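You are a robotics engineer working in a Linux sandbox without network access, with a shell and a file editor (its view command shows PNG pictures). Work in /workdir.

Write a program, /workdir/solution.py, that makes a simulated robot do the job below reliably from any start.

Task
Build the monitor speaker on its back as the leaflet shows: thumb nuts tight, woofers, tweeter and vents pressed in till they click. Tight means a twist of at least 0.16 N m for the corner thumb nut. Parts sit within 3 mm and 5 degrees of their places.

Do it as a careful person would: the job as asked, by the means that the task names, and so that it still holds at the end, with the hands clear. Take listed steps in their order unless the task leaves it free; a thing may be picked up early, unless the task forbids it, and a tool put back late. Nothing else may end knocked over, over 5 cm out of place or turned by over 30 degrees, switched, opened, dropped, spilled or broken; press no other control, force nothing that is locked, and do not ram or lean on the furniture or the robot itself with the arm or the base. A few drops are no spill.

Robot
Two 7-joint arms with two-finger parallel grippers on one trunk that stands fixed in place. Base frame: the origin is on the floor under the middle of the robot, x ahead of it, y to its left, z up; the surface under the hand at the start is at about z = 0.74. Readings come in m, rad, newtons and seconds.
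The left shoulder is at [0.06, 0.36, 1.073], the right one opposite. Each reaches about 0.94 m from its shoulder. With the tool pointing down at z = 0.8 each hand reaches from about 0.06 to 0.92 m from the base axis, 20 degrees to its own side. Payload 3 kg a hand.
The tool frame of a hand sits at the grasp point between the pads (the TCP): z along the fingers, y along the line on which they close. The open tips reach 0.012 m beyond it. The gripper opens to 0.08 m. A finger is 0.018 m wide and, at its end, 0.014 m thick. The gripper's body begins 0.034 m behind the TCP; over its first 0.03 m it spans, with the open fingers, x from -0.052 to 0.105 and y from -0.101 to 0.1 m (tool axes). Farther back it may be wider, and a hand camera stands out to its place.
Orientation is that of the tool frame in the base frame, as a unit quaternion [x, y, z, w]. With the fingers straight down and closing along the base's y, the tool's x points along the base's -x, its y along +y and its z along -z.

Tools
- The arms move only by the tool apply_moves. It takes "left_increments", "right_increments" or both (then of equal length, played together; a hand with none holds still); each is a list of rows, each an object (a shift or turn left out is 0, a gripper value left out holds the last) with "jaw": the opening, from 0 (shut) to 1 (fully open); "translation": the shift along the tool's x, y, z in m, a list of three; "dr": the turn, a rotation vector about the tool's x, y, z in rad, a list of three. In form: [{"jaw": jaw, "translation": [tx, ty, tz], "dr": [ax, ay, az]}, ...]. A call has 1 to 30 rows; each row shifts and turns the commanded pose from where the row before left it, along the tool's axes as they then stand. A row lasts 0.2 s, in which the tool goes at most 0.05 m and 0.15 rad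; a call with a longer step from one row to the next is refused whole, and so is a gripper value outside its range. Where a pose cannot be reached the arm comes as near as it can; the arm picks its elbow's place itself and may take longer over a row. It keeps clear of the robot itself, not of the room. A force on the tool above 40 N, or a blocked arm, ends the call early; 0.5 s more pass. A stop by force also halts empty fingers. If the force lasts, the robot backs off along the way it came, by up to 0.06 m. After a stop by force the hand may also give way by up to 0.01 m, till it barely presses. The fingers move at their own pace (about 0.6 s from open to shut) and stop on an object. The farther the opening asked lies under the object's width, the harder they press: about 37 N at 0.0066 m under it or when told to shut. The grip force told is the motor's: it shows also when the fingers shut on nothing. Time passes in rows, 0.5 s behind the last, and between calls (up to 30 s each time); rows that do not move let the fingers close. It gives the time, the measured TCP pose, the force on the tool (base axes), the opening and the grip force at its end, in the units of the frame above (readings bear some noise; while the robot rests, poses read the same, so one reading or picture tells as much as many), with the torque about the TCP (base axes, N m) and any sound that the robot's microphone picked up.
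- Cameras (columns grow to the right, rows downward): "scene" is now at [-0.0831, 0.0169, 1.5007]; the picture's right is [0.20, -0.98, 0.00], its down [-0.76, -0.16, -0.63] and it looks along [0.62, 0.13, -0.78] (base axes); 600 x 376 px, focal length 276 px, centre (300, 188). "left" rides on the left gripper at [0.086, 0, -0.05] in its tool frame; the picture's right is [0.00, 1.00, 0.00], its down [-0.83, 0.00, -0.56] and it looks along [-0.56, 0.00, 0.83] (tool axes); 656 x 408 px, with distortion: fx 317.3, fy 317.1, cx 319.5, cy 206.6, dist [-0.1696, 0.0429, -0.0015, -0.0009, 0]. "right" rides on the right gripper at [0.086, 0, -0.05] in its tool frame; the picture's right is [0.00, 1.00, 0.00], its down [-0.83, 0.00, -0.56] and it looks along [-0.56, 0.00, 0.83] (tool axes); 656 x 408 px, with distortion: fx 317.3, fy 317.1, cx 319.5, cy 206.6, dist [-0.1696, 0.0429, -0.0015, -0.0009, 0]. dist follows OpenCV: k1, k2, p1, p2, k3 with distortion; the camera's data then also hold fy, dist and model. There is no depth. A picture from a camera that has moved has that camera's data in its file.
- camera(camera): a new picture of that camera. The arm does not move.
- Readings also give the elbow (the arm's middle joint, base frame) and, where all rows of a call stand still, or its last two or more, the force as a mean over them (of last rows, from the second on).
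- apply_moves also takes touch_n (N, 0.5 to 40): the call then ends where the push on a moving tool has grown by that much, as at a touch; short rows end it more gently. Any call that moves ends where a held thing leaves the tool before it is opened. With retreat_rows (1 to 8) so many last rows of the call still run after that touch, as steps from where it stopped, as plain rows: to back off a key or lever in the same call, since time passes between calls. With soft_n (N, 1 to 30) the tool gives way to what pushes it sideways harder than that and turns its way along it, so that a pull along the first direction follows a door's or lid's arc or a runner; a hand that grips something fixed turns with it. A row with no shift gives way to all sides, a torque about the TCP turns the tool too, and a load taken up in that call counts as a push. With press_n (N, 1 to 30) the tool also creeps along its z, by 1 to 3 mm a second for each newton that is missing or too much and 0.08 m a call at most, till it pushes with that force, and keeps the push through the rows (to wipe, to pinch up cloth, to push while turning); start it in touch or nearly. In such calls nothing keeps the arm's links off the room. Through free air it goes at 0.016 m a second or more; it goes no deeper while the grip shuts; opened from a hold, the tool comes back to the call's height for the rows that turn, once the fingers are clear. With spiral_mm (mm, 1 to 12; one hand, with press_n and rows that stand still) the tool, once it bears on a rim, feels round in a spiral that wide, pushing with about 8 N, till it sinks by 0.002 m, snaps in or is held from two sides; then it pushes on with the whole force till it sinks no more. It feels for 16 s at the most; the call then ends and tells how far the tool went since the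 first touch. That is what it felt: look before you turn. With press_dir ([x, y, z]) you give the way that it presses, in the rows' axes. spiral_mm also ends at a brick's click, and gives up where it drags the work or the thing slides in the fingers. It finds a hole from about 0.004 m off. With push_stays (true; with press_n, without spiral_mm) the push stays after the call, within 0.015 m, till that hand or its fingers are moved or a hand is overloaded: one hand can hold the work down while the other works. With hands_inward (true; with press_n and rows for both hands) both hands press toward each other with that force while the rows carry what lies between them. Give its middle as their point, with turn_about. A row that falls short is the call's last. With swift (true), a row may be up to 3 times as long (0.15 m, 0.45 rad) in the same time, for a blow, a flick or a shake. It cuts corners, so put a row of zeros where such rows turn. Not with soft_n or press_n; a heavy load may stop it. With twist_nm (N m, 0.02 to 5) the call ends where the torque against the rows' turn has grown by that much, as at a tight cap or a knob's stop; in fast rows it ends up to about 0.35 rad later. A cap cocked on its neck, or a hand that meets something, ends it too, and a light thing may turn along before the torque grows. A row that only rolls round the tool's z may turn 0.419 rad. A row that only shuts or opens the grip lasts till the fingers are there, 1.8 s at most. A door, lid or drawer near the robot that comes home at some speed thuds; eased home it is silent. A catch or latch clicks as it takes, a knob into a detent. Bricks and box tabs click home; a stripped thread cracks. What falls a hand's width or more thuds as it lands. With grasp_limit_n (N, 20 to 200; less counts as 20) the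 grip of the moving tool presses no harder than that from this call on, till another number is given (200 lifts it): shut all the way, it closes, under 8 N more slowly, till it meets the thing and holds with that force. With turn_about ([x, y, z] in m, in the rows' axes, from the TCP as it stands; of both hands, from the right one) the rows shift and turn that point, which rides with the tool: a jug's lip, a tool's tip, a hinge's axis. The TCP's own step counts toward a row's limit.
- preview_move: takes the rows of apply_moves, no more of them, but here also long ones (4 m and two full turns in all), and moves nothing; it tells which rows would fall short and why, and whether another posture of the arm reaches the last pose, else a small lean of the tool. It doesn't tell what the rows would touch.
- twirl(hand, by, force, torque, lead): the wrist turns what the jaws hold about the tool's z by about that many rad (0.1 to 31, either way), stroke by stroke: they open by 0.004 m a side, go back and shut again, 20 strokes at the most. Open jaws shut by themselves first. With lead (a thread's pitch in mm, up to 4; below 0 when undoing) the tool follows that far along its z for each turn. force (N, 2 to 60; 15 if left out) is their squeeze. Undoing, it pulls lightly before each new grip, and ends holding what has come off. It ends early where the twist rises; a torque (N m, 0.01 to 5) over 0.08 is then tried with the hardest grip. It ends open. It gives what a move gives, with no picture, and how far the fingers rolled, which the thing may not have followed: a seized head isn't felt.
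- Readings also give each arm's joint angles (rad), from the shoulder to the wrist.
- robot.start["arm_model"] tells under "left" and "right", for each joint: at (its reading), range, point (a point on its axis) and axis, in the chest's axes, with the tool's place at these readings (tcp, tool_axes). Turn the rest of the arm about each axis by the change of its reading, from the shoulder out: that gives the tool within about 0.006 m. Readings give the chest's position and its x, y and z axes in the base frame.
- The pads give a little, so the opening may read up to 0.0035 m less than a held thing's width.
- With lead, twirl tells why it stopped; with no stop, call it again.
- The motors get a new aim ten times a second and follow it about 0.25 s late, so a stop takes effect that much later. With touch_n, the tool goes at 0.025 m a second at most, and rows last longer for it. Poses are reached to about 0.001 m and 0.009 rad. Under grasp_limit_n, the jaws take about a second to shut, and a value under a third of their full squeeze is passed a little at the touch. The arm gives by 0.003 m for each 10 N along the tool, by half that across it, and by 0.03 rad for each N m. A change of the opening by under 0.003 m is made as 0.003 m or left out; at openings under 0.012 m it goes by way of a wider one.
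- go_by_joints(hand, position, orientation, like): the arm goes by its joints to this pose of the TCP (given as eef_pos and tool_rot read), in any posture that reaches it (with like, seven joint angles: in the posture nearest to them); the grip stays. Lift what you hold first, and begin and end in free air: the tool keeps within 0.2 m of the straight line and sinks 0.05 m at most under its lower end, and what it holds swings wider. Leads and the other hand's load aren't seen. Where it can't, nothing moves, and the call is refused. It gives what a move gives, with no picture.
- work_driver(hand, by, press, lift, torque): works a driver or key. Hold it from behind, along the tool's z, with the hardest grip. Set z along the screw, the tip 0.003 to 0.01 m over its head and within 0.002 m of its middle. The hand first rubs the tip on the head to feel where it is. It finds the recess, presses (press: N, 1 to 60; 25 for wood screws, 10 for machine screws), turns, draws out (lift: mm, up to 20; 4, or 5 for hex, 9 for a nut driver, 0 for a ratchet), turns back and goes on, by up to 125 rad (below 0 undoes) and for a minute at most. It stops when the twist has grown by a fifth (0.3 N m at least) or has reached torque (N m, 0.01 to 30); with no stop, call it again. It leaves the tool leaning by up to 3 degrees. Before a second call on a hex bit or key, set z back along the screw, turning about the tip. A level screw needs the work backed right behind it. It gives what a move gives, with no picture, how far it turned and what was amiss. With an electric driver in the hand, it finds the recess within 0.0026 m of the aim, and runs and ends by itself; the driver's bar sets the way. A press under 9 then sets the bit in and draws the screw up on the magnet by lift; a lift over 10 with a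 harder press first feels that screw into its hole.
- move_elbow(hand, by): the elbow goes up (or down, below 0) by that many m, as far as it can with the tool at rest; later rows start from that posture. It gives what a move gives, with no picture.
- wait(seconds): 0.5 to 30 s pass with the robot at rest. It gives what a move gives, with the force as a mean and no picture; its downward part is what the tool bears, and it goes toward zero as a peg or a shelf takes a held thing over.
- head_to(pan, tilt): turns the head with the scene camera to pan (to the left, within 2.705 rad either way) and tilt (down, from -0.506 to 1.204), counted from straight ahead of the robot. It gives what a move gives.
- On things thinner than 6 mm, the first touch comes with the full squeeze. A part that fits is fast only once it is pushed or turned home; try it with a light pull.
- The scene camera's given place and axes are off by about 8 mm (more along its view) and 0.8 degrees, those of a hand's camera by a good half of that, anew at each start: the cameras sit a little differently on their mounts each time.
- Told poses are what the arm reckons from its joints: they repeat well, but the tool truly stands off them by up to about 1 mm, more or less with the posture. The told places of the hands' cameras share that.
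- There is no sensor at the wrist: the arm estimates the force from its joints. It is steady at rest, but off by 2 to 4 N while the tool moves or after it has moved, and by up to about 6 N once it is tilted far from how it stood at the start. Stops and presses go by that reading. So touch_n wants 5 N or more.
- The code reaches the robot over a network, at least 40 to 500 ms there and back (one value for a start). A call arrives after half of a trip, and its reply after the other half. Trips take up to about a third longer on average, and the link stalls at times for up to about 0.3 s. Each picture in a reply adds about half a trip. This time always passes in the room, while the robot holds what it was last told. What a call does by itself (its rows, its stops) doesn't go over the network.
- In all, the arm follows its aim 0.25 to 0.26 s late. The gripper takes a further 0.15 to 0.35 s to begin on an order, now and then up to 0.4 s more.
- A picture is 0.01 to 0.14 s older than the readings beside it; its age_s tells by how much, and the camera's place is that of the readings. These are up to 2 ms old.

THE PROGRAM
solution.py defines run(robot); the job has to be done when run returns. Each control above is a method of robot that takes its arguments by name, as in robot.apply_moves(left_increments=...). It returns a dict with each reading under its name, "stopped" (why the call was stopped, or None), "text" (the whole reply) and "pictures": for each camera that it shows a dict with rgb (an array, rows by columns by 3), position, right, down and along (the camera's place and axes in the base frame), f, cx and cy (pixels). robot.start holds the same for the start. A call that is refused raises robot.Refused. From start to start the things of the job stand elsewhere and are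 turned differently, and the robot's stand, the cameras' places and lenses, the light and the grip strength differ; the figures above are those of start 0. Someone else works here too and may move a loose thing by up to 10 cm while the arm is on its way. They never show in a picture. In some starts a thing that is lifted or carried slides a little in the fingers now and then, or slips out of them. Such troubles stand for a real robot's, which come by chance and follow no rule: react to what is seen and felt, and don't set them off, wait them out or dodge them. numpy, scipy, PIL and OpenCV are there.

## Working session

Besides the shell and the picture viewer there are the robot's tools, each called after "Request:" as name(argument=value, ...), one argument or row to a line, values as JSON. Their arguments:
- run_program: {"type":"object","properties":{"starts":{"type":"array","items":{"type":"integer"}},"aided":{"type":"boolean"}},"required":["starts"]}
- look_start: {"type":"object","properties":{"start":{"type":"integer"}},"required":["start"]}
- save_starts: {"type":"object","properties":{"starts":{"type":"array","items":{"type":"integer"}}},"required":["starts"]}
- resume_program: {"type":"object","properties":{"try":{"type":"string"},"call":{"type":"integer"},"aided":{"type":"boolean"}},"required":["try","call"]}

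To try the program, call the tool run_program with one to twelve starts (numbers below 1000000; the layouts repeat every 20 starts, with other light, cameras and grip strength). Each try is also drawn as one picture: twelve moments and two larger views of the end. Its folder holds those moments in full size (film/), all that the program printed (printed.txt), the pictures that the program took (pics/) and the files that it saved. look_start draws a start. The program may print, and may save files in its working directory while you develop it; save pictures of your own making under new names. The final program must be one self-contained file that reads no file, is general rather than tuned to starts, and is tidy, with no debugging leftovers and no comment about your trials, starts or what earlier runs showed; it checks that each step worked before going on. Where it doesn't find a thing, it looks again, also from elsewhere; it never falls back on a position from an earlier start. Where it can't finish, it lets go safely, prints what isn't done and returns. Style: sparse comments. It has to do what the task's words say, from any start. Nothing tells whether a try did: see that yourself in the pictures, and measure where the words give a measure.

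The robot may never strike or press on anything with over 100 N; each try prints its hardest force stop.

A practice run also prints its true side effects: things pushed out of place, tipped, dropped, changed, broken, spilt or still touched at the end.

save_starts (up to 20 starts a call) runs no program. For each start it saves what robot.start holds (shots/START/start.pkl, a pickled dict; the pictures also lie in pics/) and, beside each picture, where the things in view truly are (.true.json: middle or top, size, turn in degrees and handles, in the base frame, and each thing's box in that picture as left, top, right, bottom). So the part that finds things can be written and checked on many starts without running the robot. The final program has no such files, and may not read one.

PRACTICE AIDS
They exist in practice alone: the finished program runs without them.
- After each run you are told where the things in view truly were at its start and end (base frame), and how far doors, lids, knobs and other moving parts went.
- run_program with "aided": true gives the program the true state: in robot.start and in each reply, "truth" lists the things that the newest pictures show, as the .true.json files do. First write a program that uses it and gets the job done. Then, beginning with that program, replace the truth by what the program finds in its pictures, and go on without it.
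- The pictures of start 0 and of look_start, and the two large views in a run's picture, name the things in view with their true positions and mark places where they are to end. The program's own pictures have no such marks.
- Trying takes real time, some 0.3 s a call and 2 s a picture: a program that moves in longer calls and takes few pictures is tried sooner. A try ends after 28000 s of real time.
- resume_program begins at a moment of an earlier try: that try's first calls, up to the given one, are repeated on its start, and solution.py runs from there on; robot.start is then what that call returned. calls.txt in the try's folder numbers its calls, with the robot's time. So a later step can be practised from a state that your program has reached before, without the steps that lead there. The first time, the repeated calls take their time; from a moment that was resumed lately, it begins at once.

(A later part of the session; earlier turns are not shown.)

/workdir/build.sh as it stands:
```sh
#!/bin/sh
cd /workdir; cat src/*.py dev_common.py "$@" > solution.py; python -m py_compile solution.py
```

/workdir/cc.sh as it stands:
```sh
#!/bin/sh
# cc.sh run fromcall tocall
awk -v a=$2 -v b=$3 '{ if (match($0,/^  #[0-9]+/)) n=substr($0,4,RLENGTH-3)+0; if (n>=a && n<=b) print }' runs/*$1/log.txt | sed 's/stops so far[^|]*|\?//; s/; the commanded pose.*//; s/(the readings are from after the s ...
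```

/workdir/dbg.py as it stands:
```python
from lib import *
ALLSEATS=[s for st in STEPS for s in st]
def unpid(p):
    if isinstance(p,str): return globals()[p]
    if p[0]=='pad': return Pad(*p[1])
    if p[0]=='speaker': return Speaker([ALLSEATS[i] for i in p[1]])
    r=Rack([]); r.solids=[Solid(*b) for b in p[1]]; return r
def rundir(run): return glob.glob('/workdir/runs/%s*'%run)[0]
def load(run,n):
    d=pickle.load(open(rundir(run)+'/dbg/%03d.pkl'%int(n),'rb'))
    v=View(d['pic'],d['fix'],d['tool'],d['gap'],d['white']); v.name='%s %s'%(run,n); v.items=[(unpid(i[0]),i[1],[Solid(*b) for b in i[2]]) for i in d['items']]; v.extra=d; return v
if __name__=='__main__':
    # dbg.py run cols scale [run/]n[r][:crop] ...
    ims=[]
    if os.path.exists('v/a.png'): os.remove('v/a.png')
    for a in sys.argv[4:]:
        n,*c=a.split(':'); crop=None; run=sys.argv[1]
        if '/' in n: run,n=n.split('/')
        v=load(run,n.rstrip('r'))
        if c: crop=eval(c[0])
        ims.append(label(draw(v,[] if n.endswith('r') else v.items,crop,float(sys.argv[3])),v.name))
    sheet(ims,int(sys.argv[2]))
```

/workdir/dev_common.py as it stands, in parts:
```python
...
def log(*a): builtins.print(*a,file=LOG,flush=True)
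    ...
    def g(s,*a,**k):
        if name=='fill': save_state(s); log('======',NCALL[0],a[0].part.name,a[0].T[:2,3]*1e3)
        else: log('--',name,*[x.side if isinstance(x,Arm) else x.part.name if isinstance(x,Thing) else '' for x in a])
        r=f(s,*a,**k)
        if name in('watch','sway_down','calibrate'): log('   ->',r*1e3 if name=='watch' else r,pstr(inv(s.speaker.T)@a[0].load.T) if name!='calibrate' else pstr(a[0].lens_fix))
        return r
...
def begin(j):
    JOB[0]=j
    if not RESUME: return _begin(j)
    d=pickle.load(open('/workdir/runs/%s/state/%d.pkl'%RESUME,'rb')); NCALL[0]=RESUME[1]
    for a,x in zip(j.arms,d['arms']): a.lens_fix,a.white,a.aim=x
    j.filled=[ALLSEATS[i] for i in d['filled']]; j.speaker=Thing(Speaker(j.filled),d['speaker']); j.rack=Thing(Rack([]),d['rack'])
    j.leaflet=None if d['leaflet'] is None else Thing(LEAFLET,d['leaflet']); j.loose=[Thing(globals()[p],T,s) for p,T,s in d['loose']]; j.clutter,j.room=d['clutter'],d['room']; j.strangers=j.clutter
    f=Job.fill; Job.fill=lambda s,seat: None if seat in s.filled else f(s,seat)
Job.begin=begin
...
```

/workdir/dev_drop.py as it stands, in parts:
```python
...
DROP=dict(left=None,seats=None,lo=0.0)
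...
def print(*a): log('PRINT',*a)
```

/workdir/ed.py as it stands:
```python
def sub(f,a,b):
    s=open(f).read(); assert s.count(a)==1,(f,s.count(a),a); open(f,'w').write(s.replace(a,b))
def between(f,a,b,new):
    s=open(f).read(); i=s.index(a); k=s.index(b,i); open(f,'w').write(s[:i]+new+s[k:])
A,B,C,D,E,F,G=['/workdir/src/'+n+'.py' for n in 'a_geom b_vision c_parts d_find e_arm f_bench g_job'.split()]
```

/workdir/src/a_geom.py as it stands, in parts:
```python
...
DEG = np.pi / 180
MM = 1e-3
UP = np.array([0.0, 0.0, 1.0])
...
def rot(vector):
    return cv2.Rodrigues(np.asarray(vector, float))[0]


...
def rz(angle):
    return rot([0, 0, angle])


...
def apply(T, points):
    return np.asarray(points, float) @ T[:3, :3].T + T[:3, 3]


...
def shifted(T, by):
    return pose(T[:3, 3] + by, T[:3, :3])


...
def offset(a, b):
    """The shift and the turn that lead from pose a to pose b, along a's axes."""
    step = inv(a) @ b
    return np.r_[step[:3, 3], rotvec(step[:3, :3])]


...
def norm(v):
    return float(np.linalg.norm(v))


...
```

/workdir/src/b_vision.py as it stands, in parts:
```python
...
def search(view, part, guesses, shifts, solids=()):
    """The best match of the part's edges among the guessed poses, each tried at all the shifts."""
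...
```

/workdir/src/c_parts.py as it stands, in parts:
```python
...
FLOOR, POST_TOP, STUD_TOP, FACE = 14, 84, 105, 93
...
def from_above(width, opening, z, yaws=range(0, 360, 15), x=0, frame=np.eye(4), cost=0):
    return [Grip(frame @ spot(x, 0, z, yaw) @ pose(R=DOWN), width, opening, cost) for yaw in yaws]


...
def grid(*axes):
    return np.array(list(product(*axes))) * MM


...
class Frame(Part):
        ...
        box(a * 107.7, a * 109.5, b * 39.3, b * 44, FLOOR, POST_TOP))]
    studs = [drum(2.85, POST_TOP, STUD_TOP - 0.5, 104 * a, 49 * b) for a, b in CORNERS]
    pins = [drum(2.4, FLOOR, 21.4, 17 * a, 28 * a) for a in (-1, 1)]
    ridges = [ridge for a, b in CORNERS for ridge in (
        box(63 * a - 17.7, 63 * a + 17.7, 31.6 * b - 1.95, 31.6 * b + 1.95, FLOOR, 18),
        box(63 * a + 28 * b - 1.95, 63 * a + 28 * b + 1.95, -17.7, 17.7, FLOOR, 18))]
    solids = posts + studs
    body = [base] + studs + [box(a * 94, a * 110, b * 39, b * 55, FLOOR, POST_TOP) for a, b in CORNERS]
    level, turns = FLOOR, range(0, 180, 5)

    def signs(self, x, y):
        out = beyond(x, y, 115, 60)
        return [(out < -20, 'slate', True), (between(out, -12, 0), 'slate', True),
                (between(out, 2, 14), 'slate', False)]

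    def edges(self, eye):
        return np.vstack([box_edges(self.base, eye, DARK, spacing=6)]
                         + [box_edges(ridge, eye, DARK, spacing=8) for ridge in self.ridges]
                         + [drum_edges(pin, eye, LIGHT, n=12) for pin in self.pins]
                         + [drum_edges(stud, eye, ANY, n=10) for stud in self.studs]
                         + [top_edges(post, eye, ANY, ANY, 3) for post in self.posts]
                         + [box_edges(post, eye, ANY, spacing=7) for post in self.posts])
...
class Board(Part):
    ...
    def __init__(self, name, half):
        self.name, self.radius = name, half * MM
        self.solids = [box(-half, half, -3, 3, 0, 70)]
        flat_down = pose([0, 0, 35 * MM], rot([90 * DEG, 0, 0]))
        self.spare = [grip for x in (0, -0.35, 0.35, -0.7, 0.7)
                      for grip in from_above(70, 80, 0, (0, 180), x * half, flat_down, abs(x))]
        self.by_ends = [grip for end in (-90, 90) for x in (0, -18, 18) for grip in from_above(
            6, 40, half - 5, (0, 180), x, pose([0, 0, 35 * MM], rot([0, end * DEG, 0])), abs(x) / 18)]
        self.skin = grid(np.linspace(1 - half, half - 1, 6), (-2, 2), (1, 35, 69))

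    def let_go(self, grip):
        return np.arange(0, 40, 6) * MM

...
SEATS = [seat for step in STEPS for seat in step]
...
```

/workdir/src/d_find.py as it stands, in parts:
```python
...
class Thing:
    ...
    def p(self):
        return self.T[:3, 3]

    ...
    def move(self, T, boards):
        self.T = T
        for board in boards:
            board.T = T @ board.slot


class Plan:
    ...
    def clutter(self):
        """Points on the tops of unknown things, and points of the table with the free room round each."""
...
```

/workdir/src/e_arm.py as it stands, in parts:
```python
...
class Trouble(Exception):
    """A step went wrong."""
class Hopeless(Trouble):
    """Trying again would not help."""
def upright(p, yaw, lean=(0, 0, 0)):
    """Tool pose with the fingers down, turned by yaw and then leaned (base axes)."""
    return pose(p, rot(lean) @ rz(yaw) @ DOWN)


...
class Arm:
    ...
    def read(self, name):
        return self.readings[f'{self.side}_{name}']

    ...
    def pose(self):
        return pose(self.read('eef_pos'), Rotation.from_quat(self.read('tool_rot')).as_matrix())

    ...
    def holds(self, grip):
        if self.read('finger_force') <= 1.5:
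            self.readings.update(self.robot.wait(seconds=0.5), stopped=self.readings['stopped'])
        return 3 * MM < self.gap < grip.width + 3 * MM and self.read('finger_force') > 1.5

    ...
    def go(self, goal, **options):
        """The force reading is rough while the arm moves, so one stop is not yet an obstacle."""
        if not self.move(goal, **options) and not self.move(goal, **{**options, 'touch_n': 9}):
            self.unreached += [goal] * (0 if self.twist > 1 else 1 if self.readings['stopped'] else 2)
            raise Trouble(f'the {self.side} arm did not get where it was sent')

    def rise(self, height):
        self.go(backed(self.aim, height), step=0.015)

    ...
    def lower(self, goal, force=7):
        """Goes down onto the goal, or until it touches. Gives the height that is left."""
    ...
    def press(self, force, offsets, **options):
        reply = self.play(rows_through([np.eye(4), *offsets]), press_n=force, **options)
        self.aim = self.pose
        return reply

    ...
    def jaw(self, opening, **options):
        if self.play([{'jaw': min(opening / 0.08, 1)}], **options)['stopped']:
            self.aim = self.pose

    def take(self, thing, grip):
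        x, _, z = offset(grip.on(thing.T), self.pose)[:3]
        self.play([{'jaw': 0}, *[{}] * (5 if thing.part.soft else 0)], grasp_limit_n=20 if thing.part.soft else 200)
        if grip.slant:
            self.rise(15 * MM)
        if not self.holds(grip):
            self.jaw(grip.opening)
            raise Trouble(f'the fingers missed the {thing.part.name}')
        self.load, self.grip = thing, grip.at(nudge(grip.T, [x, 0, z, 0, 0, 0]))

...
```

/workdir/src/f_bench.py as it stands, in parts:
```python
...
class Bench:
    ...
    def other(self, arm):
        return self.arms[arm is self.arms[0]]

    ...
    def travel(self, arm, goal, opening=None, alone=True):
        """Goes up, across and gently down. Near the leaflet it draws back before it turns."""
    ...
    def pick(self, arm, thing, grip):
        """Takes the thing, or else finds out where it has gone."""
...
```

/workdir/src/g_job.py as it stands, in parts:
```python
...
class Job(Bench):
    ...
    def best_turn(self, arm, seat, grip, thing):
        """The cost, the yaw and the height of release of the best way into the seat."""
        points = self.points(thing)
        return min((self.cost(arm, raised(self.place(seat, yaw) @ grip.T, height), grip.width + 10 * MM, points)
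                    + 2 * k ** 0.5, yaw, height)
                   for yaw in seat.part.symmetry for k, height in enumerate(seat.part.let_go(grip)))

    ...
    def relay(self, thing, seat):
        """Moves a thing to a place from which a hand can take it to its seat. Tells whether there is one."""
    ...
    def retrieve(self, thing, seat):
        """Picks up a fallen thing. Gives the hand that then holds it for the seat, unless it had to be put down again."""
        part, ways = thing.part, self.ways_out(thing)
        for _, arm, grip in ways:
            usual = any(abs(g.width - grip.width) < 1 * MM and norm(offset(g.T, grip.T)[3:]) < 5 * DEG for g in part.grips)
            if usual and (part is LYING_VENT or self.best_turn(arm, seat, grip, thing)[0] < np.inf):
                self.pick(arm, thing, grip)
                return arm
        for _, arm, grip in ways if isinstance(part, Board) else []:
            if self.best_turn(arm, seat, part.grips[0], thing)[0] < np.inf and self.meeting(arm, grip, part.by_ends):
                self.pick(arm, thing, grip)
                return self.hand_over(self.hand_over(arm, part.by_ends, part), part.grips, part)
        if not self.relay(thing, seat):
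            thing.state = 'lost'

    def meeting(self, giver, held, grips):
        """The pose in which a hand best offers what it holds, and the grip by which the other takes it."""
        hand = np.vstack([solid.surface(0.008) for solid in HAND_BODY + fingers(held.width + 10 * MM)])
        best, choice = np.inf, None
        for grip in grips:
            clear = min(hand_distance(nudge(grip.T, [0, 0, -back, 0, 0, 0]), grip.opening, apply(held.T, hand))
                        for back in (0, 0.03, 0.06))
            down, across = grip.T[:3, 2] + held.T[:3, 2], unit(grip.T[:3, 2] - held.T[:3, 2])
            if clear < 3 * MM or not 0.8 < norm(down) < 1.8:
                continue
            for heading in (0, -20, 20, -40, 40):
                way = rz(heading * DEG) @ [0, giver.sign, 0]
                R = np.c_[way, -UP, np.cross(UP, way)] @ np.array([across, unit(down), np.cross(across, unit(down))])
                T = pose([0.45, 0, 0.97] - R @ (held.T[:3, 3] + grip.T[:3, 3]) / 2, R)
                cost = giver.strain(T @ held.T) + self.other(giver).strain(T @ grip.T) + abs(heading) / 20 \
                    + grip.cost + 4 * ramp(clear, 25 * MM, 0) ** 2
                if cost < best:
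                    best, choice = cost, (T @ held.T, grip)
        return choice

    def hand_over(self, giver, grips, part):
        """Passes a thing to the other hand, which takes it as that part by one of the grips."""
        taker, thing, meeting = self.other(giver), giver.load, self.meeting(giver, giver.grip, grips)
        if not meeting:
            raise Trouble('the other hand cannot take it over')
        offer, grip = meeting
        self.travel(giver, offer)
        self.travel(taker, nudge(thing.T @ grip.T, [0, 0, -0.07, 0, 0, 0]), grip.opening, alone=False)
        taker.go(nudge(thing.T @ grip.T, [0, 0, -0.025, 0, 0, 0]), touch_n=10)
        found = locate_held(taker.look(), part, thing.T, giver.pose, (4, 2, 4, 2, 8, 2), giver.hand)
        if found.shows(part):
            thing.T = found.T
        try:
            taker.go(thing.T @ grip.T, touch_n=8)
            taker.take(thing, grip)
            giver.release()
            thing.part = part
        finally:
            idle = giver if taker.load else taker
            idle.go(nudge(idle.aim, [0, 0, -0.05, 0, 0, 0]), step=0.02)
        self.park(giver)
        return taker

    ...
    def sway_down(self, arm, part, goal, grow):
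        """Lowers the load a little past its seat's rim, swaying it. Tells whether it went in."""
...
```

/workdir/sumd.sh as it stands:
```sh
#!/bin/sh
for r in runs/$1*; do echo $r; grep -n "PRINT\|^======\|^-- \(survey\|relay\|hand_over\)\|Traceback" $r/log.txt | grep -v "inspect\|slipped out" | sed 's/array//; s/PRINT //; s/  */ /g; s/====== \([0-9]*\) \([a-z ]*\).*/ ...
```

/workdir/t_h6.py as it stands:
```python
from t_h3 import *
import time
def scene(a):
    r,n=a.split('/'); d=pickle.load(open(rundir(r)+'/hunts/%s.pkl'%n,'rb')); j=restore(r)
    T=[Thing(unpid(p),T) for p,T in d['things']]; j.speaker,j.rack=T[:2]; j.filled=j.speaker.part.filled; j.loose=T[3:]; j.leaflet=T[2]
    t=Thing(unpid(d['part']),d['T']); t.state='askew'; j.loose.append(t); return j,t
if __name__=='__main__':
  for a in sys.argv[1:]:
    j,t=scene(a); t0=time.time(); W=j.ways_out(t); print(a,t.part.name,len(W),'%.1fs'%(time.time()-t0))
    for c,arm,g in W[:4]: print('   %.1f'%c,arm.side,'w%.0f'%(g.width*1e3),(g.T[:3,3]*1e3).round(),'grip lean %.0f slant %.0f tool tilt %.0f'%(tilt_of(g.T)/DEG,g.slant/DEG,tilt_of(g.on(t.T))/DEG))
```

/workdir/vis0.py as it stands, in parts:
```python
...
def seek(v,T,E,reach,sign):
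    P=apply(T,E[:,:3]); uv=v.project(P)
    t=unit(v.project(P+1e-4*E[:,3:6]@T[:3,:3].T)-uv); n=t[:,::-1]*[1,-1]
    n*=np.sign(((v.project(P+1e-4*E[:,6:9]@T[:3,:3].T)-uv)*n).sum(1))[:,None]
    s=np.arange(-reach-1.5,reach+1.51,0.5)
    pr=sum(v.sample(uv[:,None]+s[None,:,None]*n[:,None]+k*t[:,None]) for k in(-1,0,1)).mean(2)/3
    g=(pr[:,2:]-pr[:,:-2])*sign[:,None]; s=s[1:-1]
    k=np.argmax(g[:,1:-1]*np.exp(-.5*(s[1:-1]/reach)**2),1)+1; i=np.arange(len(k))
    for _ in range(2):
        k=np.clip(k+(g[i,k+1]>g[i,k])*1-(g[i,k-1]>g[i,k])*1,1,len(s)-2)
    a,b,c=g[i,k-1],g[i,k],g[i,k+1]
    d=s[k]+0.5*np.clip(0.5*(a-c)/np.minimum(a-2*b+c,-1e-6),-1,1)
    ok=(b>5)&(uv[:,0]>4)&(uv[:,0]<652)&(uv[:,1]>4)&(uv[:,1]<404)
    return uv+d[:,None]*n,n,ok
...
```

```bash
cd /workdir && python - <<'E'
from ed import *
sub(C,'''    level, turns = FLOOR, range(0, 180, 5)

''','''    level, turns = FLOOR, range(0, 180, 5)

    def pieces(self):
        return [(solid, self.tint) for solid in [self.base, *self.solids]]

''')
between(C,'''        self.spare = [grip for x in (0, -0.35''','''        self.skin = grid(np.linspace(1 - half''','''        self.by_ends = [grip for end in (-90, 90) for x in (0, -18, 18) for grip in from_above(
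            6, 40, half - 5, (0, 180), x, pose([0, 0, 35 * MM], rot([0, end * DEG, 0])), abs(x) / 18)]
        self.spare = self.by_ends + [grip for x in (0, -0.35, 0.35, -0.7, 0.7) for grip in
                                     from_above(6, 14, 65, (0, 180), x * half, cost=2 + 2 * abs(x))
                                     + from_above(70, 80, 0, (0, 180), x * half, flat_down, abs(x))]
''')
sub(E,'''        if not self.holds(grip):
            self.jaw(grip.opening)''','''        if not self.holds(grip) or self.gap < grip.width / 2:
            self.jaw(grip.opening)''')
between(G,'''        for _, arm, grip in ways if isinstance(part, Board) else []:''','''    def meeting(self''','''        for passes in ([part.grips], [part.by_ends, part.grips]) if isinstance(part, Board) else []:
            for _, arm, grip in [way for way in ways if way[2].width < 10 * MM or len(passes) == 2][:16]:
                last = arm if len(passes) == 2 else self.other(arm)
                if self.best_turn(last, seat, part.grips[0], thing)[0] < np.inf and self.meeting(arm, grip, passes[0]):
                    self.pick(arm, thing, grip)
                    for grips in passes:
                        arm = self.hand_over(arm, grips, part)
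                    return arm
        if not self.relay(thing, seat):
            thing.state = 'lost'
            self.drag(thing)

    def drag(self, thing):
        """Slides a thing that lies hemmed in to where there is more room, under the shut fingertips."""
        points, own = self.points(thing), apply(thing.T, thing.part.points)
        top = np.array([*own.mean(0)[:2], own[:, 2].max() + 12 * MM])
        walls = KDTree(np.vstack([points, self.clutter[::4]])[:, :2])
        shifts = [rz(a * DEG) @ [far, 0, 0] for far in (0.03, 0.06, 0.09) for a in range(0, 360, 30)]

        def room(shift):
            return walls.query(own[::5, :2] + shift[:2], distance_upper_bound=0.1)[0].clip(0, 0.07) ** 0.5

        for shift in sorted(shifts, key=lambda shift: 0.1 * norm(shift) - room(shift).mean())[:12]:
            if min(room(shift * t).min() for t in (0.5, 1)) < 0.05 or not between((top + shift)[0], 0.33, 0.72):
                continue
            cost, arm, yaw = min(((sum(self.cost(arm, upright(top + shift * t, yaw * DEG), 0, points) for t in (0, 0.5, 1)),
                                   arm, yaw * DEG) for arm in self.arms for yaw in range(0, 360, 15)), key=lambda way: way[0])
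            if cost < np.inf:
                self.travel(arm, upright(top + 20 * MM * UP, yaw), 1 * MM)
                arm.lower(upright(top - 3 * MM * UP, yaw), 5)
                arm.press(6, [pose(arm.aim[:3, :3].T @ shift * t) for t in np.linspace(0, 1, 15)])
                arm.rise(30 * MM)
                thing.T = shifted(thing.T, shift)
                return

''')
sub(G,'''            taker.go(thing.T @ grip.T, touch_n=8)
''','''            for _ in range(2):
                taker.move(thing.T @ grip.T, touch_n=8)
            if norm(offset(thing.T @ grip.T, taker.pose)[:3]) > (8 if isinstance(part, Board) else 3) * MM:
                raise Trouble('the other hand did not get to it')
''')
E
cat > t_h8.py <<'E'
from t_h6 import *
for a in sys.argv[1:]:
    j,t=scene(a); t0=time.time(); out=[]
    j.pick=lambda arm,th,g: out.append(('pick',arm.side,round(g.width*1e3),(g.T[:3,3]*1e3).round()))
    j.hand_over=lambda arm,g,p: (out.append('ho'),j.other(arm))[1]
    j.relay=lambda *a: False
    j.travel=lambda arm,T,o: out.append(('drag',arm.side,(T[:3,3]*1e3).round()))
    for arm in j.arms: arm.lower=arm.press=arm.rise=lambda *a: None
    seat=[s for s in SEATS if s.part.name==t.part.name and s not in j.filled][0]; p=t.p.copy()
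    j.retrieve(t,seat); print(a,out,((t.p-p)*1e3).round(),'%.1fs'%(time.time()-t0))
    if norm(t.p-p): t.state='askew'; out=[]; j.retrieve(t,seat); print('  then',out)
E
./build.sh; python t_h8.py 034_start124/210 034_start126/147 034_start129/301 034_start129/251 034_start121/235 032_start129/291
```

```text
034_start124/210 [('drag', 'left', array([661., 270., 778.]))] [30.  0.  0.] 0.2s
  then [('pick', 'left', 70, array([-0., 13., 35.])), 'ho', 'ho']
034_start126/147 [('pick', 'left', 6, array([-93.,   0.,  53.]))] [0. 0. 0.] 0.5s
034_start129/301 [('pick', 'left', 6, array([-38.,  -0.,  35.])), 'ho'] [0. 0. 0.] 1.2s
034_start129/251 [('pick', 'left', 70, array([-15.,   0.,  35.])), 'ho', 'ho'] [0. 0. 0.] 1.0s
034_start121/235 [('pick', 'left', 70, array([30.,  0., 35.])), 'ho', 'ho'] [0. 0. 0.] 2.1s
032_start129/291 [('pick', 'left', 6, array([-0.,  0., 65.]))] [0. 0. 0.] 2.5s
```

```bash
cd /workdir && python - <<'E'
from ed import *
sub('dev_common.py','''    d=pickle.load(open('/workdir/runs/%s/state/%d.pkl'%RESUME,'rb')); NCALL[0]=RESUME[1]
''','''    n=max(k for k in [int(f[:-4]) for f in os.listdir('/workdir/runs/%s/state'%RESUME[0])] if k<=RESUME[1])
    d=pickle.load(open('/workdir/runs/%s/state/%d.pkl'%(RESUME[0],n),'rb')); NCALL[0]=RESUME[1]
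''')
sub('dev_common.py','''    f=Job.fill; Job.fill''','''    if n!=RESUME[1]:
        h=pickle.load(open('/workdir/runs/%s/hunts/%d.pkl'%RESUME,'rb')); name=globals()[h['part']].name
        t=max((t for t in j.loose if t.part.name==name),key=lambda t:min(norm(t.p-T[:3,3]) for p,T in h['things']))
        t.T,t.state,t.part=h['T'],'askew',globals()[h['part']]; j.speaker.T=h['things'][0][1]
        for a in j.arms: a.aim=a.pose
    f=Job.fill; Job.fill''')
E
cat > dev_r.py <<'E'
DROP.update(seats=[],lo=0.15,last=4)
RESUME=('034_start124',210)
E
./build.sh dev_drop.py dev_r.py; grep -n "^210\|^ *210" runs/034_start124/calls.txt | head -3
```

```text
210:210 413.9 s camera
```

Request:
resume_program(
  try="034_start124",
  call=210,
  aided=true,
)

```text
start 124: the program ran to its end; ended at 751 s after 150 calls; force stops 2, the hardest at 40 N; side effects: none; picture: runs/035_start124/film.png
truly, at the start (base frame, m): speaker frame middle [0.628, 0.034, 0.792], turned 173.0 degrees; crossover board middle [0.444, -0.211, 0.75], turned -2.0 degrees; damping pad middle [0.698, 0.254, 0.755], turned -166.0 degrees; damping pad middle [0.386, 0.202, 0.755], turned -65.0 degrees; long side board middle [0.565, 0.299, 0.783], turned -94.0 degrees; long side board middle [0.61, 0.297, 0.783], turned -94.0 degrees; short side board middle [0.524, 0.36, 0.783], turned -94.0 degrees; short side board middle [0.516, 0.244, 0.783], turned -94.0 degrees; front baffle middle [0.393, 0.009, 0.758], turned -84.0 degrees; corner thumb nut middle [0.642, -0.368, 0.747], turned 44.0 degrees; corner thumb nut middle [0.732, -0.308, 0.747], turned -84.0 degrees; corner thumb nut middle [0.352, -0.346, 0.747], turned -133.0 degrees; corner thumb nut middle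 [0.432, -0.353, 0.747], turned 158.0 degrees; tweeter middle [0.369, -0.274, 0.752], turned -126.0 degrees; bass vent middle [0.327, -0.192, 0.751], turned -156.0 degrees; bass vent middle [0.504, -0.089, 0.751], turned -58.0 degrees
truly, at the end (base frame, m): speaker frame middle [0.628, 0.034, 0.792], turned 173.0 degrees; crossover board middle [0.628, 0.034, 0.764], turned 173.0 degrees; damping pad middle [0.693, 0.026, 0.772], turned -7.0 degrees; damping pad middle [0.566, 0.043, 0.769], turned -7.0 degrees; long side board middle [0.634, 0.082, 0.789], turned -7.0 degrees; long side board middle [0.621, -0.015, 0.789], turned -7.0 degrees; short side board middle [0.524, 0.36, 0.783], turned -94.0 degrees; short side board middle [0.516, 0.244, 0.783], turned -94.0 degrees; front baffle middle [0.393, 0.009, 0.758], turned -84.0 degrees; corner thumb nut middle [0.642, -0.368, 0.747], turned 44.0 degrees; corner thumb nut middle [0.732, -0.308, 0.747], turned -84.0 degrees; corner thumb nut middle [0.352, -0.346, 0.747], turned -133.0 degrees; corner thumb nut middle [0.432, -0.353, 0.747], turned 158.0 degrees; tweeter middle [0.369, -0.274, 0.752], turned -126.0 degrees; bass vent middle [0.327, -0.192, 0.751], turned -156.0 degrees; bass vent middle [0.502, -0.09, 0.751], turned -121.0 degrees
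```

```bash
cd /workdir && ./sumd.sh 035; ./cc.sh 035_start124 211 360 | grep -v " x1 \[" | grep -v "^ loc\|move_elbow" | cut -c1-110 | awk 'NR<12 || /stopped|PRINT|--|held/' | head -60; grep -n "PRINT inspect" runs/034_start124/log.txt
```

```text
runs/035_start124
;@210 long side board ;relay;#229 v6 0.73 [663. 270. 742.] tilt 88 (([-0., -0., -1.]), 90);relay;#248 v6 0.44 [694. 268. 772.] tilt 27 (([17., -1., 29.]), 90);long side board: the fingers missed the long side board;#270 v6 0.89 [677. 269. 743.] tilt 88 (([ 0., 0., -0.]), 90);relay;#288 v6 0.86 [680. 269. 742.] tilt 88 (([-0., 0., -1.]), 90);relay;#307 v6 0.87 [687. 272. 743.] tilt 88 (([ 0., -0., -0.]), 90);hand_over;hand_over;stopped: end of test;NOT DONE;
 #211 l x13 [661 269 930] -14 [-1 1 -0] g0 28N J0.1,-0 
 #212 l x4 touch=12 [661 270 777] -14 [-0 0 2] g0 28N J0.1,-0 
 #213 l x5 touch=5 [661 270 758 ] -14 [0 1 1] g0 28N J0.1,-0 stopped in row 5: TOUCH
 #214 l x1 touch=5 [660 269 758 ] -14 [-0 -0 1] g0 28N J0.1,-0 stopped in row 1: TOUCH
 #215 l x15 press=6 [675 270 757] -14 [-1 -1 2] g0 0N J0.1,-0 stopped in row 9: the force on the tool passed i
 #216 l x3 [675 270 788 ] -14 [-1 -1 -1] g0 0N J0.1,-0 
-- look_for left long side board
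 #217 l x4 [675 270 929] -14 [-1 0 0] g0 0N J0.1,-0 
 #218 l x4 [ 619 206 1000] -0 [-1 1 1] g79 0N J0.2,0 
 #220 l x3 [ 620 327 1000] -0 [-1 -2 0] g79 0N J0.1,0 
-- hunt left long side board 
PRINT hunt #229 long side board 6 merit 0.73 [663 270 742] tilt 88 (array([-0., -0., -1]), 90)
-- retrieve long side board 
-- relay long side board 
 #232 l x5 touch=5 [662 269 758 ] -30 [-1 0 2] g0 28N J0.0,-0 stopped in row 5: TOUCH
 #233 l x1 touch=5 [662 269 758 ] -29 [-0 -0 1] g0 27N J0.0,-0 stopped in row 1: TOUCH
-- look_for left long side board
-- hunt left long side board 
PRINT hunt #248 long side board 6 merit 0.44 [694 268 772] tilt 27 (array([17., -1., 29]), 90)
-- retrieve long side board 
-- pick left long side board 
PRINT long side board: the fingers missed the long side board
-- look_for left long side board
-- hunt left long side board 
PRINT hunt #270 long side board 6 merit 0.89 [677 269 743] tilt 88 (array([ 0., 0., -0]), 90)
-- retrieve long side board 
-- relay long side board 
 #273 l x5 touch=5 [677 268 758 ] -59 [0 0 1] g0 28N J-0.1,0 stopped in row 5: TOUCH
 #274 l x15 press=6 [687 268 757] -59 [-2 -1 2] g0 28N J-0.1,0 stopped in row 8: the force on the tool passed 
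-- look_for left long side board
-- hunt left long side board 
PRINT hunt #288 long side board 6 merit 0.86 [680 269 742] tilt 88 (array([-0., 0., -1]), 90)
-- retrieve long side board 
-- relay long side board 
 #291 l x5 touch=5 [679 269 758 ] -60 [-1 1 0] g0 28N J-0.1,0 stopped in row 5: TOUCH
-- look_for left long side board
-- hunt left long side board 
PRINT hunt #307 long side board 6 merit 0.87 [687 272 743] tilt 88 (array([ 0., -0., -0]), 90)
-- retrieve long side board 
-- pick left long side board 
-- hand_over left 
 held 31 long side board [ 1 0 -0] [-1 0 0 ] 0.91 n132
-- hand_over right 
 held 32 long side board [1 0 0 ] [ 0 -1 0] 0.96 n98
-- approach left 
-- watch left 
 held 34 long side board [-1 0 -0] [-0 1 -0 ] 0.85 n188
-- watch left 
 held 36 long side board [ 0 0 -0] [-0 0 -0 ] 0.79 n176
-- sway_down left 
-- watch left 
 held 37 long side board [-0 -0 0] [-0 0 -0] 0.81 n154
PRINT stopped: end of test
PRINT not done: a short side board is not fitted; a short side board is not fitted; a front baffle is not fitt
132:PRINT inspect crossover board [-0.6  0.  -0.1  0.  -0.5 -0.1] 0.2 0.79 116
167:PRINT inspect damping pad [-1.8  0.9  1.7  2.6  0.3 -1.6] 3.1 0.5 36
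209:PRINT inspect damping pad [-0.5 -1.3  0.3  0.  -0.3  0.1] 0.5 1.0 72
```

```bash
cd /workdir && grep -n "#215 \|#274 \|#234 \|#292 " runs/035_start124/log.txt | cut -c1-420; python dbg.py 035_start124 2 1.2 1r 3r
```

```text
8:  #215 435s l x15 press=6 [675.2 270.  757.8] -14.9 [-1. -1.  2.] g0.0 0N m-0.01 J0.1,-0.1 stopped in row 9: the force on the tool passed its limit at 40 N (the readings are from after the stop)
26:  #234 481s l x15 press=6 [692.9 269.1 757.8] -30.0 [-5.  0.  5.] g0.0 28N m0.04 J0.0,-0.0 
65:  #274 575s l x15 press=6 [687.8 268.7 757.9] -59.8 [-2. -1.  2.] g0.0 28N m-0.04 J-0.1,0.1 stopped in row 8: the force on the tool passed its limit at 40 N (the readings are from after the stop)
82:  #292 619s l x1 touch=5 [679.7 269.2 758. ] -60.1 [-2.  1.  5.] g0.0 28N m0.12 J-0.1,0.2 
```

View /workdir/v/a.png

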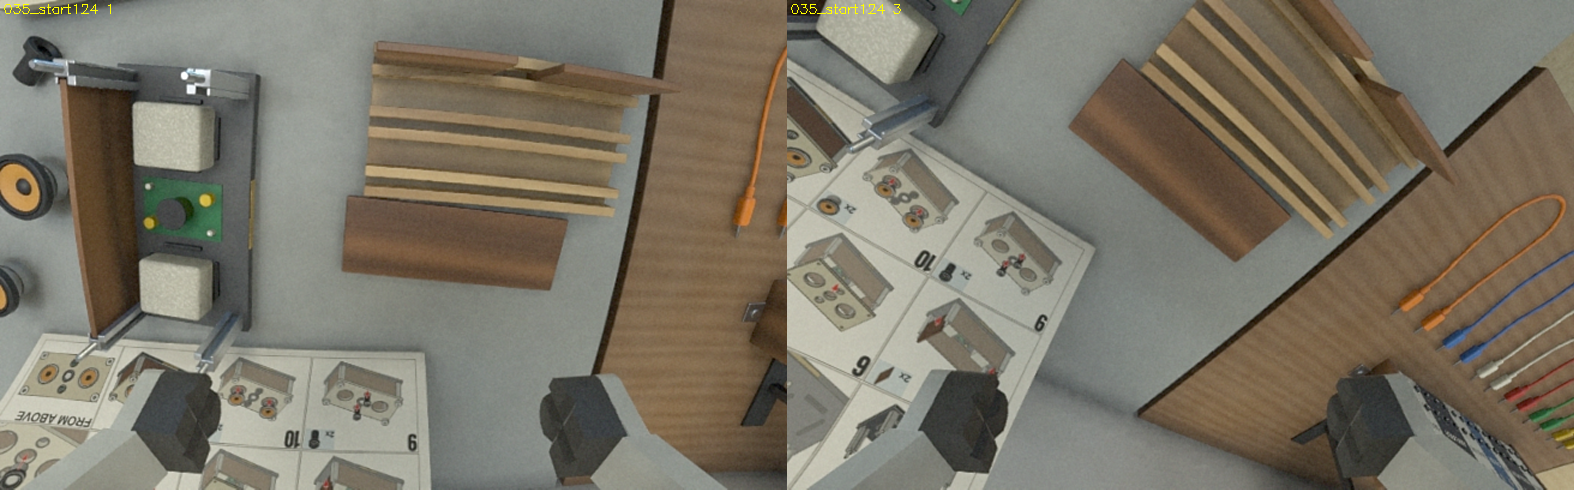

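```bash
cd /workdir && python - <<'E'
from ed import *
between(G,'''    def drag(self, thing):''','''    def meeting(self''','''    def drag(self, thing):
        """Wipes the fingertips over a thing that lies hemmed in, to slide it to where there is more room."""
        points, own = self.points(thing), apply(thing.T, thing.part.points)
        top = np.array([*own.mean(0)[:2], own[:, 2].max() + 12 * MM])
        walls = KDTree(np.vstack([points, self.clutter[::4]])[:, :2])

        def room(shift):
            return walls.query(own[::5, :2] + shift[:2], distance_upper_bound=0.1)[0].clip(0, 0.07) ** 0.5

        ways = sorted((rz(a * DEG)[:, 0] for a in range(0, 360, 30)), key=lambda way: -room(0.04 * way).mean())
        for way in ways[:4]:
            line = [top + way * far for far in (-0.3 * min(thing.part.radius, 0.06), 0.02, 0.06)]
            cost, arm, yaw = min(((sum(self.cost(arm, upright(p, yaw * DEG), 10 * MM, points) for p in line), arm, yaw * DEG)
                                  for arm in self.arms for yaw in range(0, 360, 15)), key=lambda choice: choice[0])
            if cost < np.inf and between(line[-1][0], 0.33, 0.75):
                self.travel(arm, upright(line[0] + 20 * MM * UP, yaw), 14 * MM)
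                arm.lower(upright(line[0] - 3 * MM * UP, yaw), 5)
                arm.press(12, [pose(arm.aim[:3, :3].T @ (line[-1] - line[0]) * t) for t in np.linspace(0, 1, 25)])
                arm.rise(30 * MM)
                return

''')
E
cat >> dev_r.py <<'E'
def _stop(j,*a): raise Hopeless('end')
Job.pick=_stop
E
./build.sh dev_drop.py dev_r.py; ./cc.sh 034_start124 78 97 | cut -c1-130
```

```text
 #79 l x4 touch=12 [686 26 792] -6 [-1 0 1] g32 18N J-0.2,0 
 held 23 damping pad [-0 0 -0] [ 0 -0 0] 1.00 n24
 loc 23 speaker frame [ 0.58 0 -0.46] [ 0 0 -0.06] 0.94 n89
 #81 l x1 touch=12 [686 25 784] -6 [-1 -0 1] g32 18N J-0.2,0 
 #82 l x1 [685 26 784] -7 [-0 0 2] g32 18N J-0.2,0 
-- sway_down left 
 #83 l x24 touch=7 [685 26 778] -7 [-1 0 1] g32 18N J-0.2,0 stopped in row 16: TOUCH
 #84 l x18 press=6 [687 26 778] -7 [-1 2 6] g32 18N J-0.2,0 
 #85 l x18 press=6 [688 26 778] -7 [1 0 6] g32 19N J-0.2,0 
 -> False [-66 -0 20] [-0 0 -0]
 #86 l x2 touch=7 [687 26 775] -7 [-0 0 2] g32 18N J-0.2,0 stopped in row 2: TOUCH
 #87 l x1 touch=7 [687 26 775] -7 [-1 0 1] g32 18N J-0.2,0 stopped in row 1: TOUCH
 #88 l x1 [687 26 775] -7 [-0 0 0] g66 0N J-0.2,0 
 #89 l x4 [686 26 835] -7 [-1 1 0] g66 0N J-0.2,0 
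-- inspect left damping pad 
 loc 24 speaker frame [-0.17 -0.17 -0 ] [0 0 0] 0.84 n180
 loc 24 damping pad [ 1.68 -1.16 1.74] [-2.59 0.03 -1.58] 0.50 n36
PRINT inspect damping pad [-1 0 1 2 0 -1] 3 0 36
====== 90 damping pad [63 0]
-- pick right damping pad 
 #91 l x3 [687 26 929] -7 [-0 -0 -1] g66 0N J-0.2,0 
 #92 l x16 [ 301 600 1053] -0 [-1 -1 -0] g66 0N J-0.7,-0 
 #93 l move_elbow by=0 [ 302 599 1054 ] -0 [-0 -0 1] g66 0N J-0.2,-0 
 #94 r x23 [383 201 928] 25 [-1 -1 -2] g68 0N J2.3,0 
 #95 r move_elbow by=0 [384 201 929] 25 [-0 0 -1] g68 0N J2.8,0 
 #96 r x3 touch=12 [384 202 802] 25 [-0 0 0] g68 0N J2.5,0 
 loc 25 damping pad [0 0.85 0 ] [0 0 0.03] 0.76 n55
```

Request:
resume_program(
  try="034_start124",
  call=210,
  aided=true,
)

```text
start 124: the program ran to its end; ended at 517 s after 39 calls; force stops 2, the hardest at 40 N; side effects: none; picture: runs/036_start124/film.png
truly, at the start (base frame, m): speaker frame middle [0.628, 0.034, 0.792], turned 173.0 degrees; crossover board middle [0.444, -0.211, 0.75], turned -2.0 degrees; damping pad middle [0.698, 0.254, 0.755], turned -166.0 degrees; damping pad middle [0.386, 0.202, 0.755], turned -65.0 degrees; long side board middle [0.565, 0.299, 0.783], turned -94.0 degrees; long side board middle [0.61, 0.297, 0.783], turned -94.0 degrees; short side board middle [0.524, 0.36, 0.783], turned -94.0 degrees; short side board middle [0.516, 0.244, 0.783], turned -94.0 degrees; front baffle middle [0.393, 0.009, 0.758], turned -84.0 degrees; corner thumb nut middle [0.642, -0.368, 0.747], turned 44.0 degrees; corner thumb nut middle [0.732, -0.308, 0.747], turned -84.0 degrees; corner thumb nut middle [0.352, -0.346, 0.747], turned -133.0 degrees; corner thumb nut middle [0.432, -0.353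, 0.747], turned 158.0 degrees; tweeter middle [0.369, -0.274, 0.752], turned -126.0 degrees; bass vent middle [0.327, -0.192, 0.751], turned -156.0 degrees; bass vent middle [0.504, -0.089, 0.751], turned -58.0 degrees
truly, at the end (base frame, m): speaker frame middle [0.628, 0.034, 0.792], turned 173.0 degrees; crossover board middle [0.628, 0.034, 0.764], turned 173.0 degrees; damping pad middle [0.693, 0.026, 0.772], turned -7.0 degrees; damping pad middle [0.566, 0.043, 0.769], turned -7.0 degrees; long side board middle [0.677, 0.27, 0.743], turned -93.0 degrees; long side board middle [0.621, -0.015, 0.789], turned -7.0 degrees; short side board middle [0.524, 0.36, 0.783], turned -94.0 degrees; short side board middle [0.516, 0.244, 0.783], turned -94.0 degrees; front baffle middle [0.393, 0.009, 0.758], turned -84.0 degrees; corner thumb nut middle [0.642, -0.368, 0.747], turned 44.0 degrees; corner thumb nut middle [0.732, -0.308, 0.747], turned -84.0 degrees; corner thumb nut middle [0.352, -0.346, 0.747], turned -133.0 degrees; corner thumb nut middle [0.432, -0.353, 0.747], turned 158.0 degrees; tweeter middle [0.369, -0.274, 0.752], turned -126.0 degrees; bass vent middle [0.327, -0.192, 0.751], turned -156.0 degrees; bass vent middle [0.502, -0.09, 0.751], turned -121.0 degrees
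GIVEN UP long side board
```

```bash
cd /workdir && ./sumd.sh 036;  grep "press" runs/036_start124/log.txt | cut -c1-200; ./cc.sh 034_start124 66 79 | grep -v " x1 \["| cut -c1-130;  python dbg.py 034_start124 3 1.5 21:200,100,460,400 23:200,100,460,400 24:200,100,460,400
```

```text
runs/036_start124
;@210 long side board ;relay;#229 v6 0.85 [669. 269. 742.] tilt 89 (([-0., -1., -1.]), 90);relay;#248 v6 0.53 [679. 270. 752.] tilt 72 (([2., 0., 9.]), 90);long side board: end;stopped: end;NOT DONE;
  #215 435s l x25 press=12 [659.4 270.6 758. ] -0.1 [-2. -0.  2.] g13.9 0N m-0.06 J0.1,-0.1 stopped in row 8: the force on the tool passed its limit at 40 N (the readings are from after the stop)
  #234 481s l x25 press=12 [663.6 268.5 758. ] -0.1 [-2. -1.  2.] g14.3 0N m0.06 J0.0,0.0 stopped in row 7: the force on the tool passed its limit at 40 N (the readings are from after the stop)
 #67 l x3 [628 35 930] -7 [ 1 -0 -0] g36 0N J-0.2,0 
 #68 l x20 [703 255 929] -166 [-1 -0 0] g76 0N J0.1,-0 
 #69 l x3 touch=12 [703 255 804] -166 [-2 -0 1] g76 0N J0.1,-0 
 loc 21 damping pad [-0.09 -0.17 0 ] [0 0 0.15] 1.00 n72
 #71 l x1 touch=12 [702 255 779] -166 [-0 -0 -0] g76 0N J0.1,-0 
 #73 l x5 touch=8 [702 254 758] -165 [-0 1 0] g76 0N J0.1,-0 
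 #74 l x6 grasp=20 [703 254 759] -165 [-1 1 2] g32 18N J0.1,-0 
 #75 l x3 [702 254 789] -165 [-0 1 -1] g32 18N J0.1,-0 
-- approach left 
 #76 l x4 [703 255 929] -165 [-1 0 -0] g32 18N J0.1,-0 
 #77 l x20 [687 26 930 ] -7 [-1 2 1] g32 18N J-0.2,0 
 held 22 damping pad [-0 -0 0] [ 0 -0 -0] 0.96 n23
 loc 22 speaker frame [-0.71 -0.33 -0.39] [0 0 0.08] 0.82 n346
-- aim_at left 
 #79 l x4 touch=12 [686 26 792] -6 [-1 0 1] g32 18N J-0.2,0 
 held 23 damping pad [-0 0 -0] [ 0 -0 0] 1.00 n24
 loc 23 speaker frame [ 0.58 0 -0.46] [ 0 0 -0.06] 0.94 n89
```

View /workdir/v/a.png

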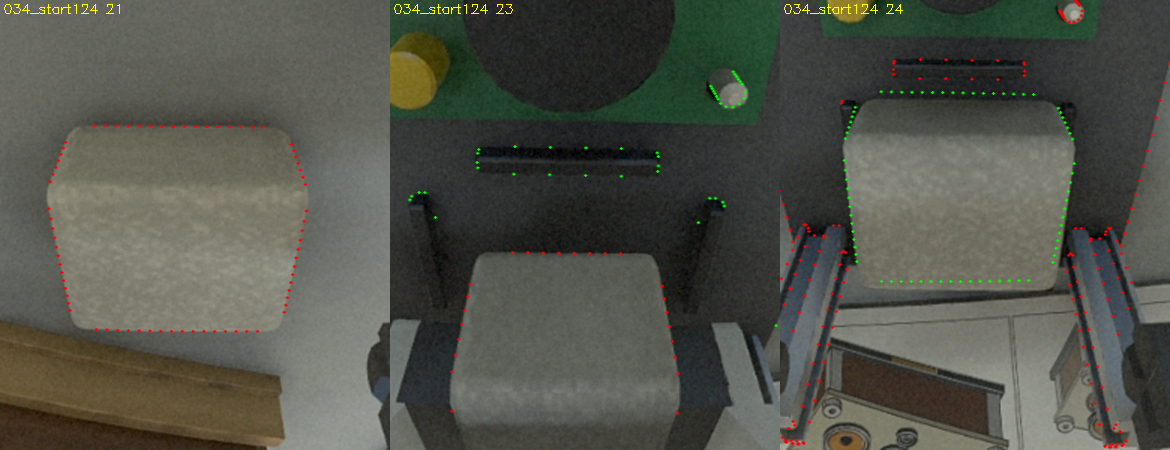

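```bash
cd /workdir && for p in "damping pad" "crossover" "front baffle" "tweeter" "bass vent" "woofer"; do echo "$p: "; grep -h "PRINT inspect $p" runs/02[4-9]*/log.txt runs/03*/log.txt | sed 's/.*\[\(.*\)\]/\1/' | awk '{printf "%s/%s/%.1f ", $8,$7,sqrt($1*$1+$2*$2)}' | tr ' ' '\n' | sort -n | head -9 | tr '\n' ' '; grep -h "PRINT inspect $p" runs/02[4-9]*/log.txt runs/03*/log.txt | sed 's/.*\[\(.*\)\]/\1/' | awk '{print $7}' | sort -n | tail -6 | tr '\n' ' ';  grep -h "PRINT inspect $p" runs/02[4-9]*/log.txt runs/03*/log.txt | wc -l; done; python - <<'E'
import glob,re
for f in sorted(glob.glob('/workdir/runs/02[4-9]*/log.txt')+glob.glob('/workdir/runs/03*/log.txt')):
    L=open(f).read().split('======')
    for s in L[1:]:
        if 'damping pad' in s[:30]:
            m=re.search(r'-- sway_down.*?\n(.*?)-- inspect',s,re.S)
            if m and ('press' in m.group(1) or 'x24 touch=7' in m.group(1) and 'TOUCH' in m.group(1).split('\n')[0]): print(f.split('/')[-2],[ (re.search(r' (\d+\.\d*) *\]',l).group(1), 'p' if 'press' in l else '') for l in m.group(1).split('\n') if l.startswith('  #')])
E
```

```text
damping pad: 
0.5/3.1/2.0 0.57/3.7/1.8 0.6/3.6/0.8 0.92/0.1/0.6 0.92/0.6/0.2 0.93/0.6/0.8 0.96/0.6/1.0 0.96/0.7/0.5 0.96/6.2/2.7 5.5 5.6 5.6 5.7 6.0 6.2 74
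crossover: 
0.62/0.3/0.8 0.62/1.7/0.4 0.64/1.1/0.2 0.64/1.1/0.4 0.65/0.9/0.2 0.65/1.9/0.1 0.66/0.7/0.2 0.67/1.4/0.3 0.68/0.4/0.8 1.7 1.8 1.9 2.0 2.1 2.7 26
front baffle: 
0.95/0.8/0.2 0.96/1.0/0.2 0.96/1.0/0.7 0.96/1.2/0.9 0.97/0.5/1.2 0.98/0.6/0.4 0.98/0.8/1.0 0.98/0.9/0.1 0.98/0.9/0.4 1.0 1.0 1.2 1.2 1.8 1.8 17
tweeter: 
0.85/2.4/0.6 0.89/2.2/0.2 0.91/2.8/0.3 0.92/2.3/0.3 0.93/2.1/0.6 0.96/1.3/0.5 1.0/1.9/0.3 1.0/1.9/0.7 1.0/2.1/0.1 2.3 2.3 2.4 2.5 2.6 2.8 15
bass vent: 
0.54/-0.3/1.8 0.75/3.2/0.8 0.78/2.7/1.1 0.78/2.7/1.6 0.78/3.2/1.2 0.78/3.3/1.1 0.81/2.7/0.8 0.81/2.7/2.0 0.81/2.8/1.1 3.2 3.2 3.2 3.2 3.3 3.3 29
woofer: 
0.95/1.1/0.6 0.96/0.3/0.2 0.96/0.8/0.5 0.97/0.6/0.6 0.97/0.8/0.4 0.98/0.5/0.7 0.98/0.6/0.6 0.98/0.9/0.3 0.98/1.2/0.4 1.0 1.1 1.1 1.2 1.3 1.4 26
033_start129 [('774.1', ''), ('773.6', ''), ('773.5', ''), ('833.', '')]
034_start124 [('778.7', ''), ('778.4', 'p'), ('778.5', 'p'), ('775.5', ''), ('775.6', ''), ('775.5', ''), ('835.9', '')]
034_start126 [('776.6', ''), ('776.5', 'p'), ('776.5', 'p'), ('776.3', ''), ('776.3', ''), ('836.4', '')]
034_start129 [('773.8', ''), ('773.7', ''), ('773.8', ''), ('830.8', '')]
```

```bash
cd /workdir && grep "PRINT inspect damping\|PRINT damping" runs/02[4-9]*/log.txt runs/03*/log.txt | sed 's/runs.//; s/.log.txt:PRINT//; s/inspect damping pad//' | awk '$(NF-2)>2 || /sit/' | cut -c1-120
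```

```text
024_start112  [-2.7  0.   3.4 -0.2  6.7 -0.1] 6.2 0.96 69
024_start112 damping pad: it does not sit right
024_start112 damping pad: the damping pad slipped out of the fingers
024_start112 damping pad: the fingers missed the damping pad
024_start112 damping pad: the fingers met something on their way to the damping pad
024_start112 damping pad: the damping pad slipped out of the fingers
024_start112 damping pad: the damping pad slipped out of the fingers
024_start113 damping pad: the damping pad slipped out of the fingers
024_start113  [ 1.7  0.1  3.3  0.1 -6.4  0.3] 6.0 1.0 72
024_start113 damping pad: it does not sit right
024_start113  [ 0.5 -0.6  1.2  1.6  4.1 -2.8] 3.6 0.6 43
024_start118  [-1.8  0.2  2.6  1.3  1.1  1.1] 3.7 0.57 41
027_start123 damping pad: the damping pad slipped out of the fingers
027_start123 damping pad: the damping pad slipped out of the fingers
027_start123  [-0.1  2.4  2.8  4.8 -0.2 -0.7] 5.2 1.0 72
027_start123 damping pad: it does not sit right
027_start124 damping pad: the right arm did not get where it was sent
027_start125 damping pad: the damping pad slipped out of the fingers
029_start123  [ 2.   0.2  3.  -0.1 -6.3  1.6] 5.7 1.0 72
029_start123  [-1.4 -0.   2.9  0.1  6.3  1.2] 5.6 1.0 72
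029_start123  [-0.4 -2.7  2.9 -5.4  0.  -0. ] 5.5 1.0 72
029_start123  [-2.2  0.1  2.9  0.   6.4  0.1] 5.6 1.0 72
032_start121 damping pad: the damping pad slipped out of the fingers
032_start121 damping pad: the damping pad slipped out of the fingers
032_start121 damping pad: the right arm did not get where it was sent
032_start121 damping pad: the right arm did not get where it was sent
032_start121 damping pad: the right arm did not get where it was sent
032_start121 damping pad: the right arm did not get where it was sent
032_start121 damping pad: the right arm did not get where it was sent
032_start121 damping pad: the right arm did not get where it was sent
032_start121 damping pad: the right arm did not get where it was sent
032_start129 damping pad: the damping pad slipped out of the fingers
032_start129 damping pad: the damping pad slipped out of the fingers
033_start121 damping pad: the damping pad slipped out of the fingers
033_start121 damping pad: the damping pad slipped out of the fingers
033_start129 damping pad: the damping pad slipped out of the fingers
033_start129 damping pad: the damping pad slipped out of the fingers
034_start124  [-1.8  0.9  1.7  2.6  0.3 -1.6] 3.1 0.5 36
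```

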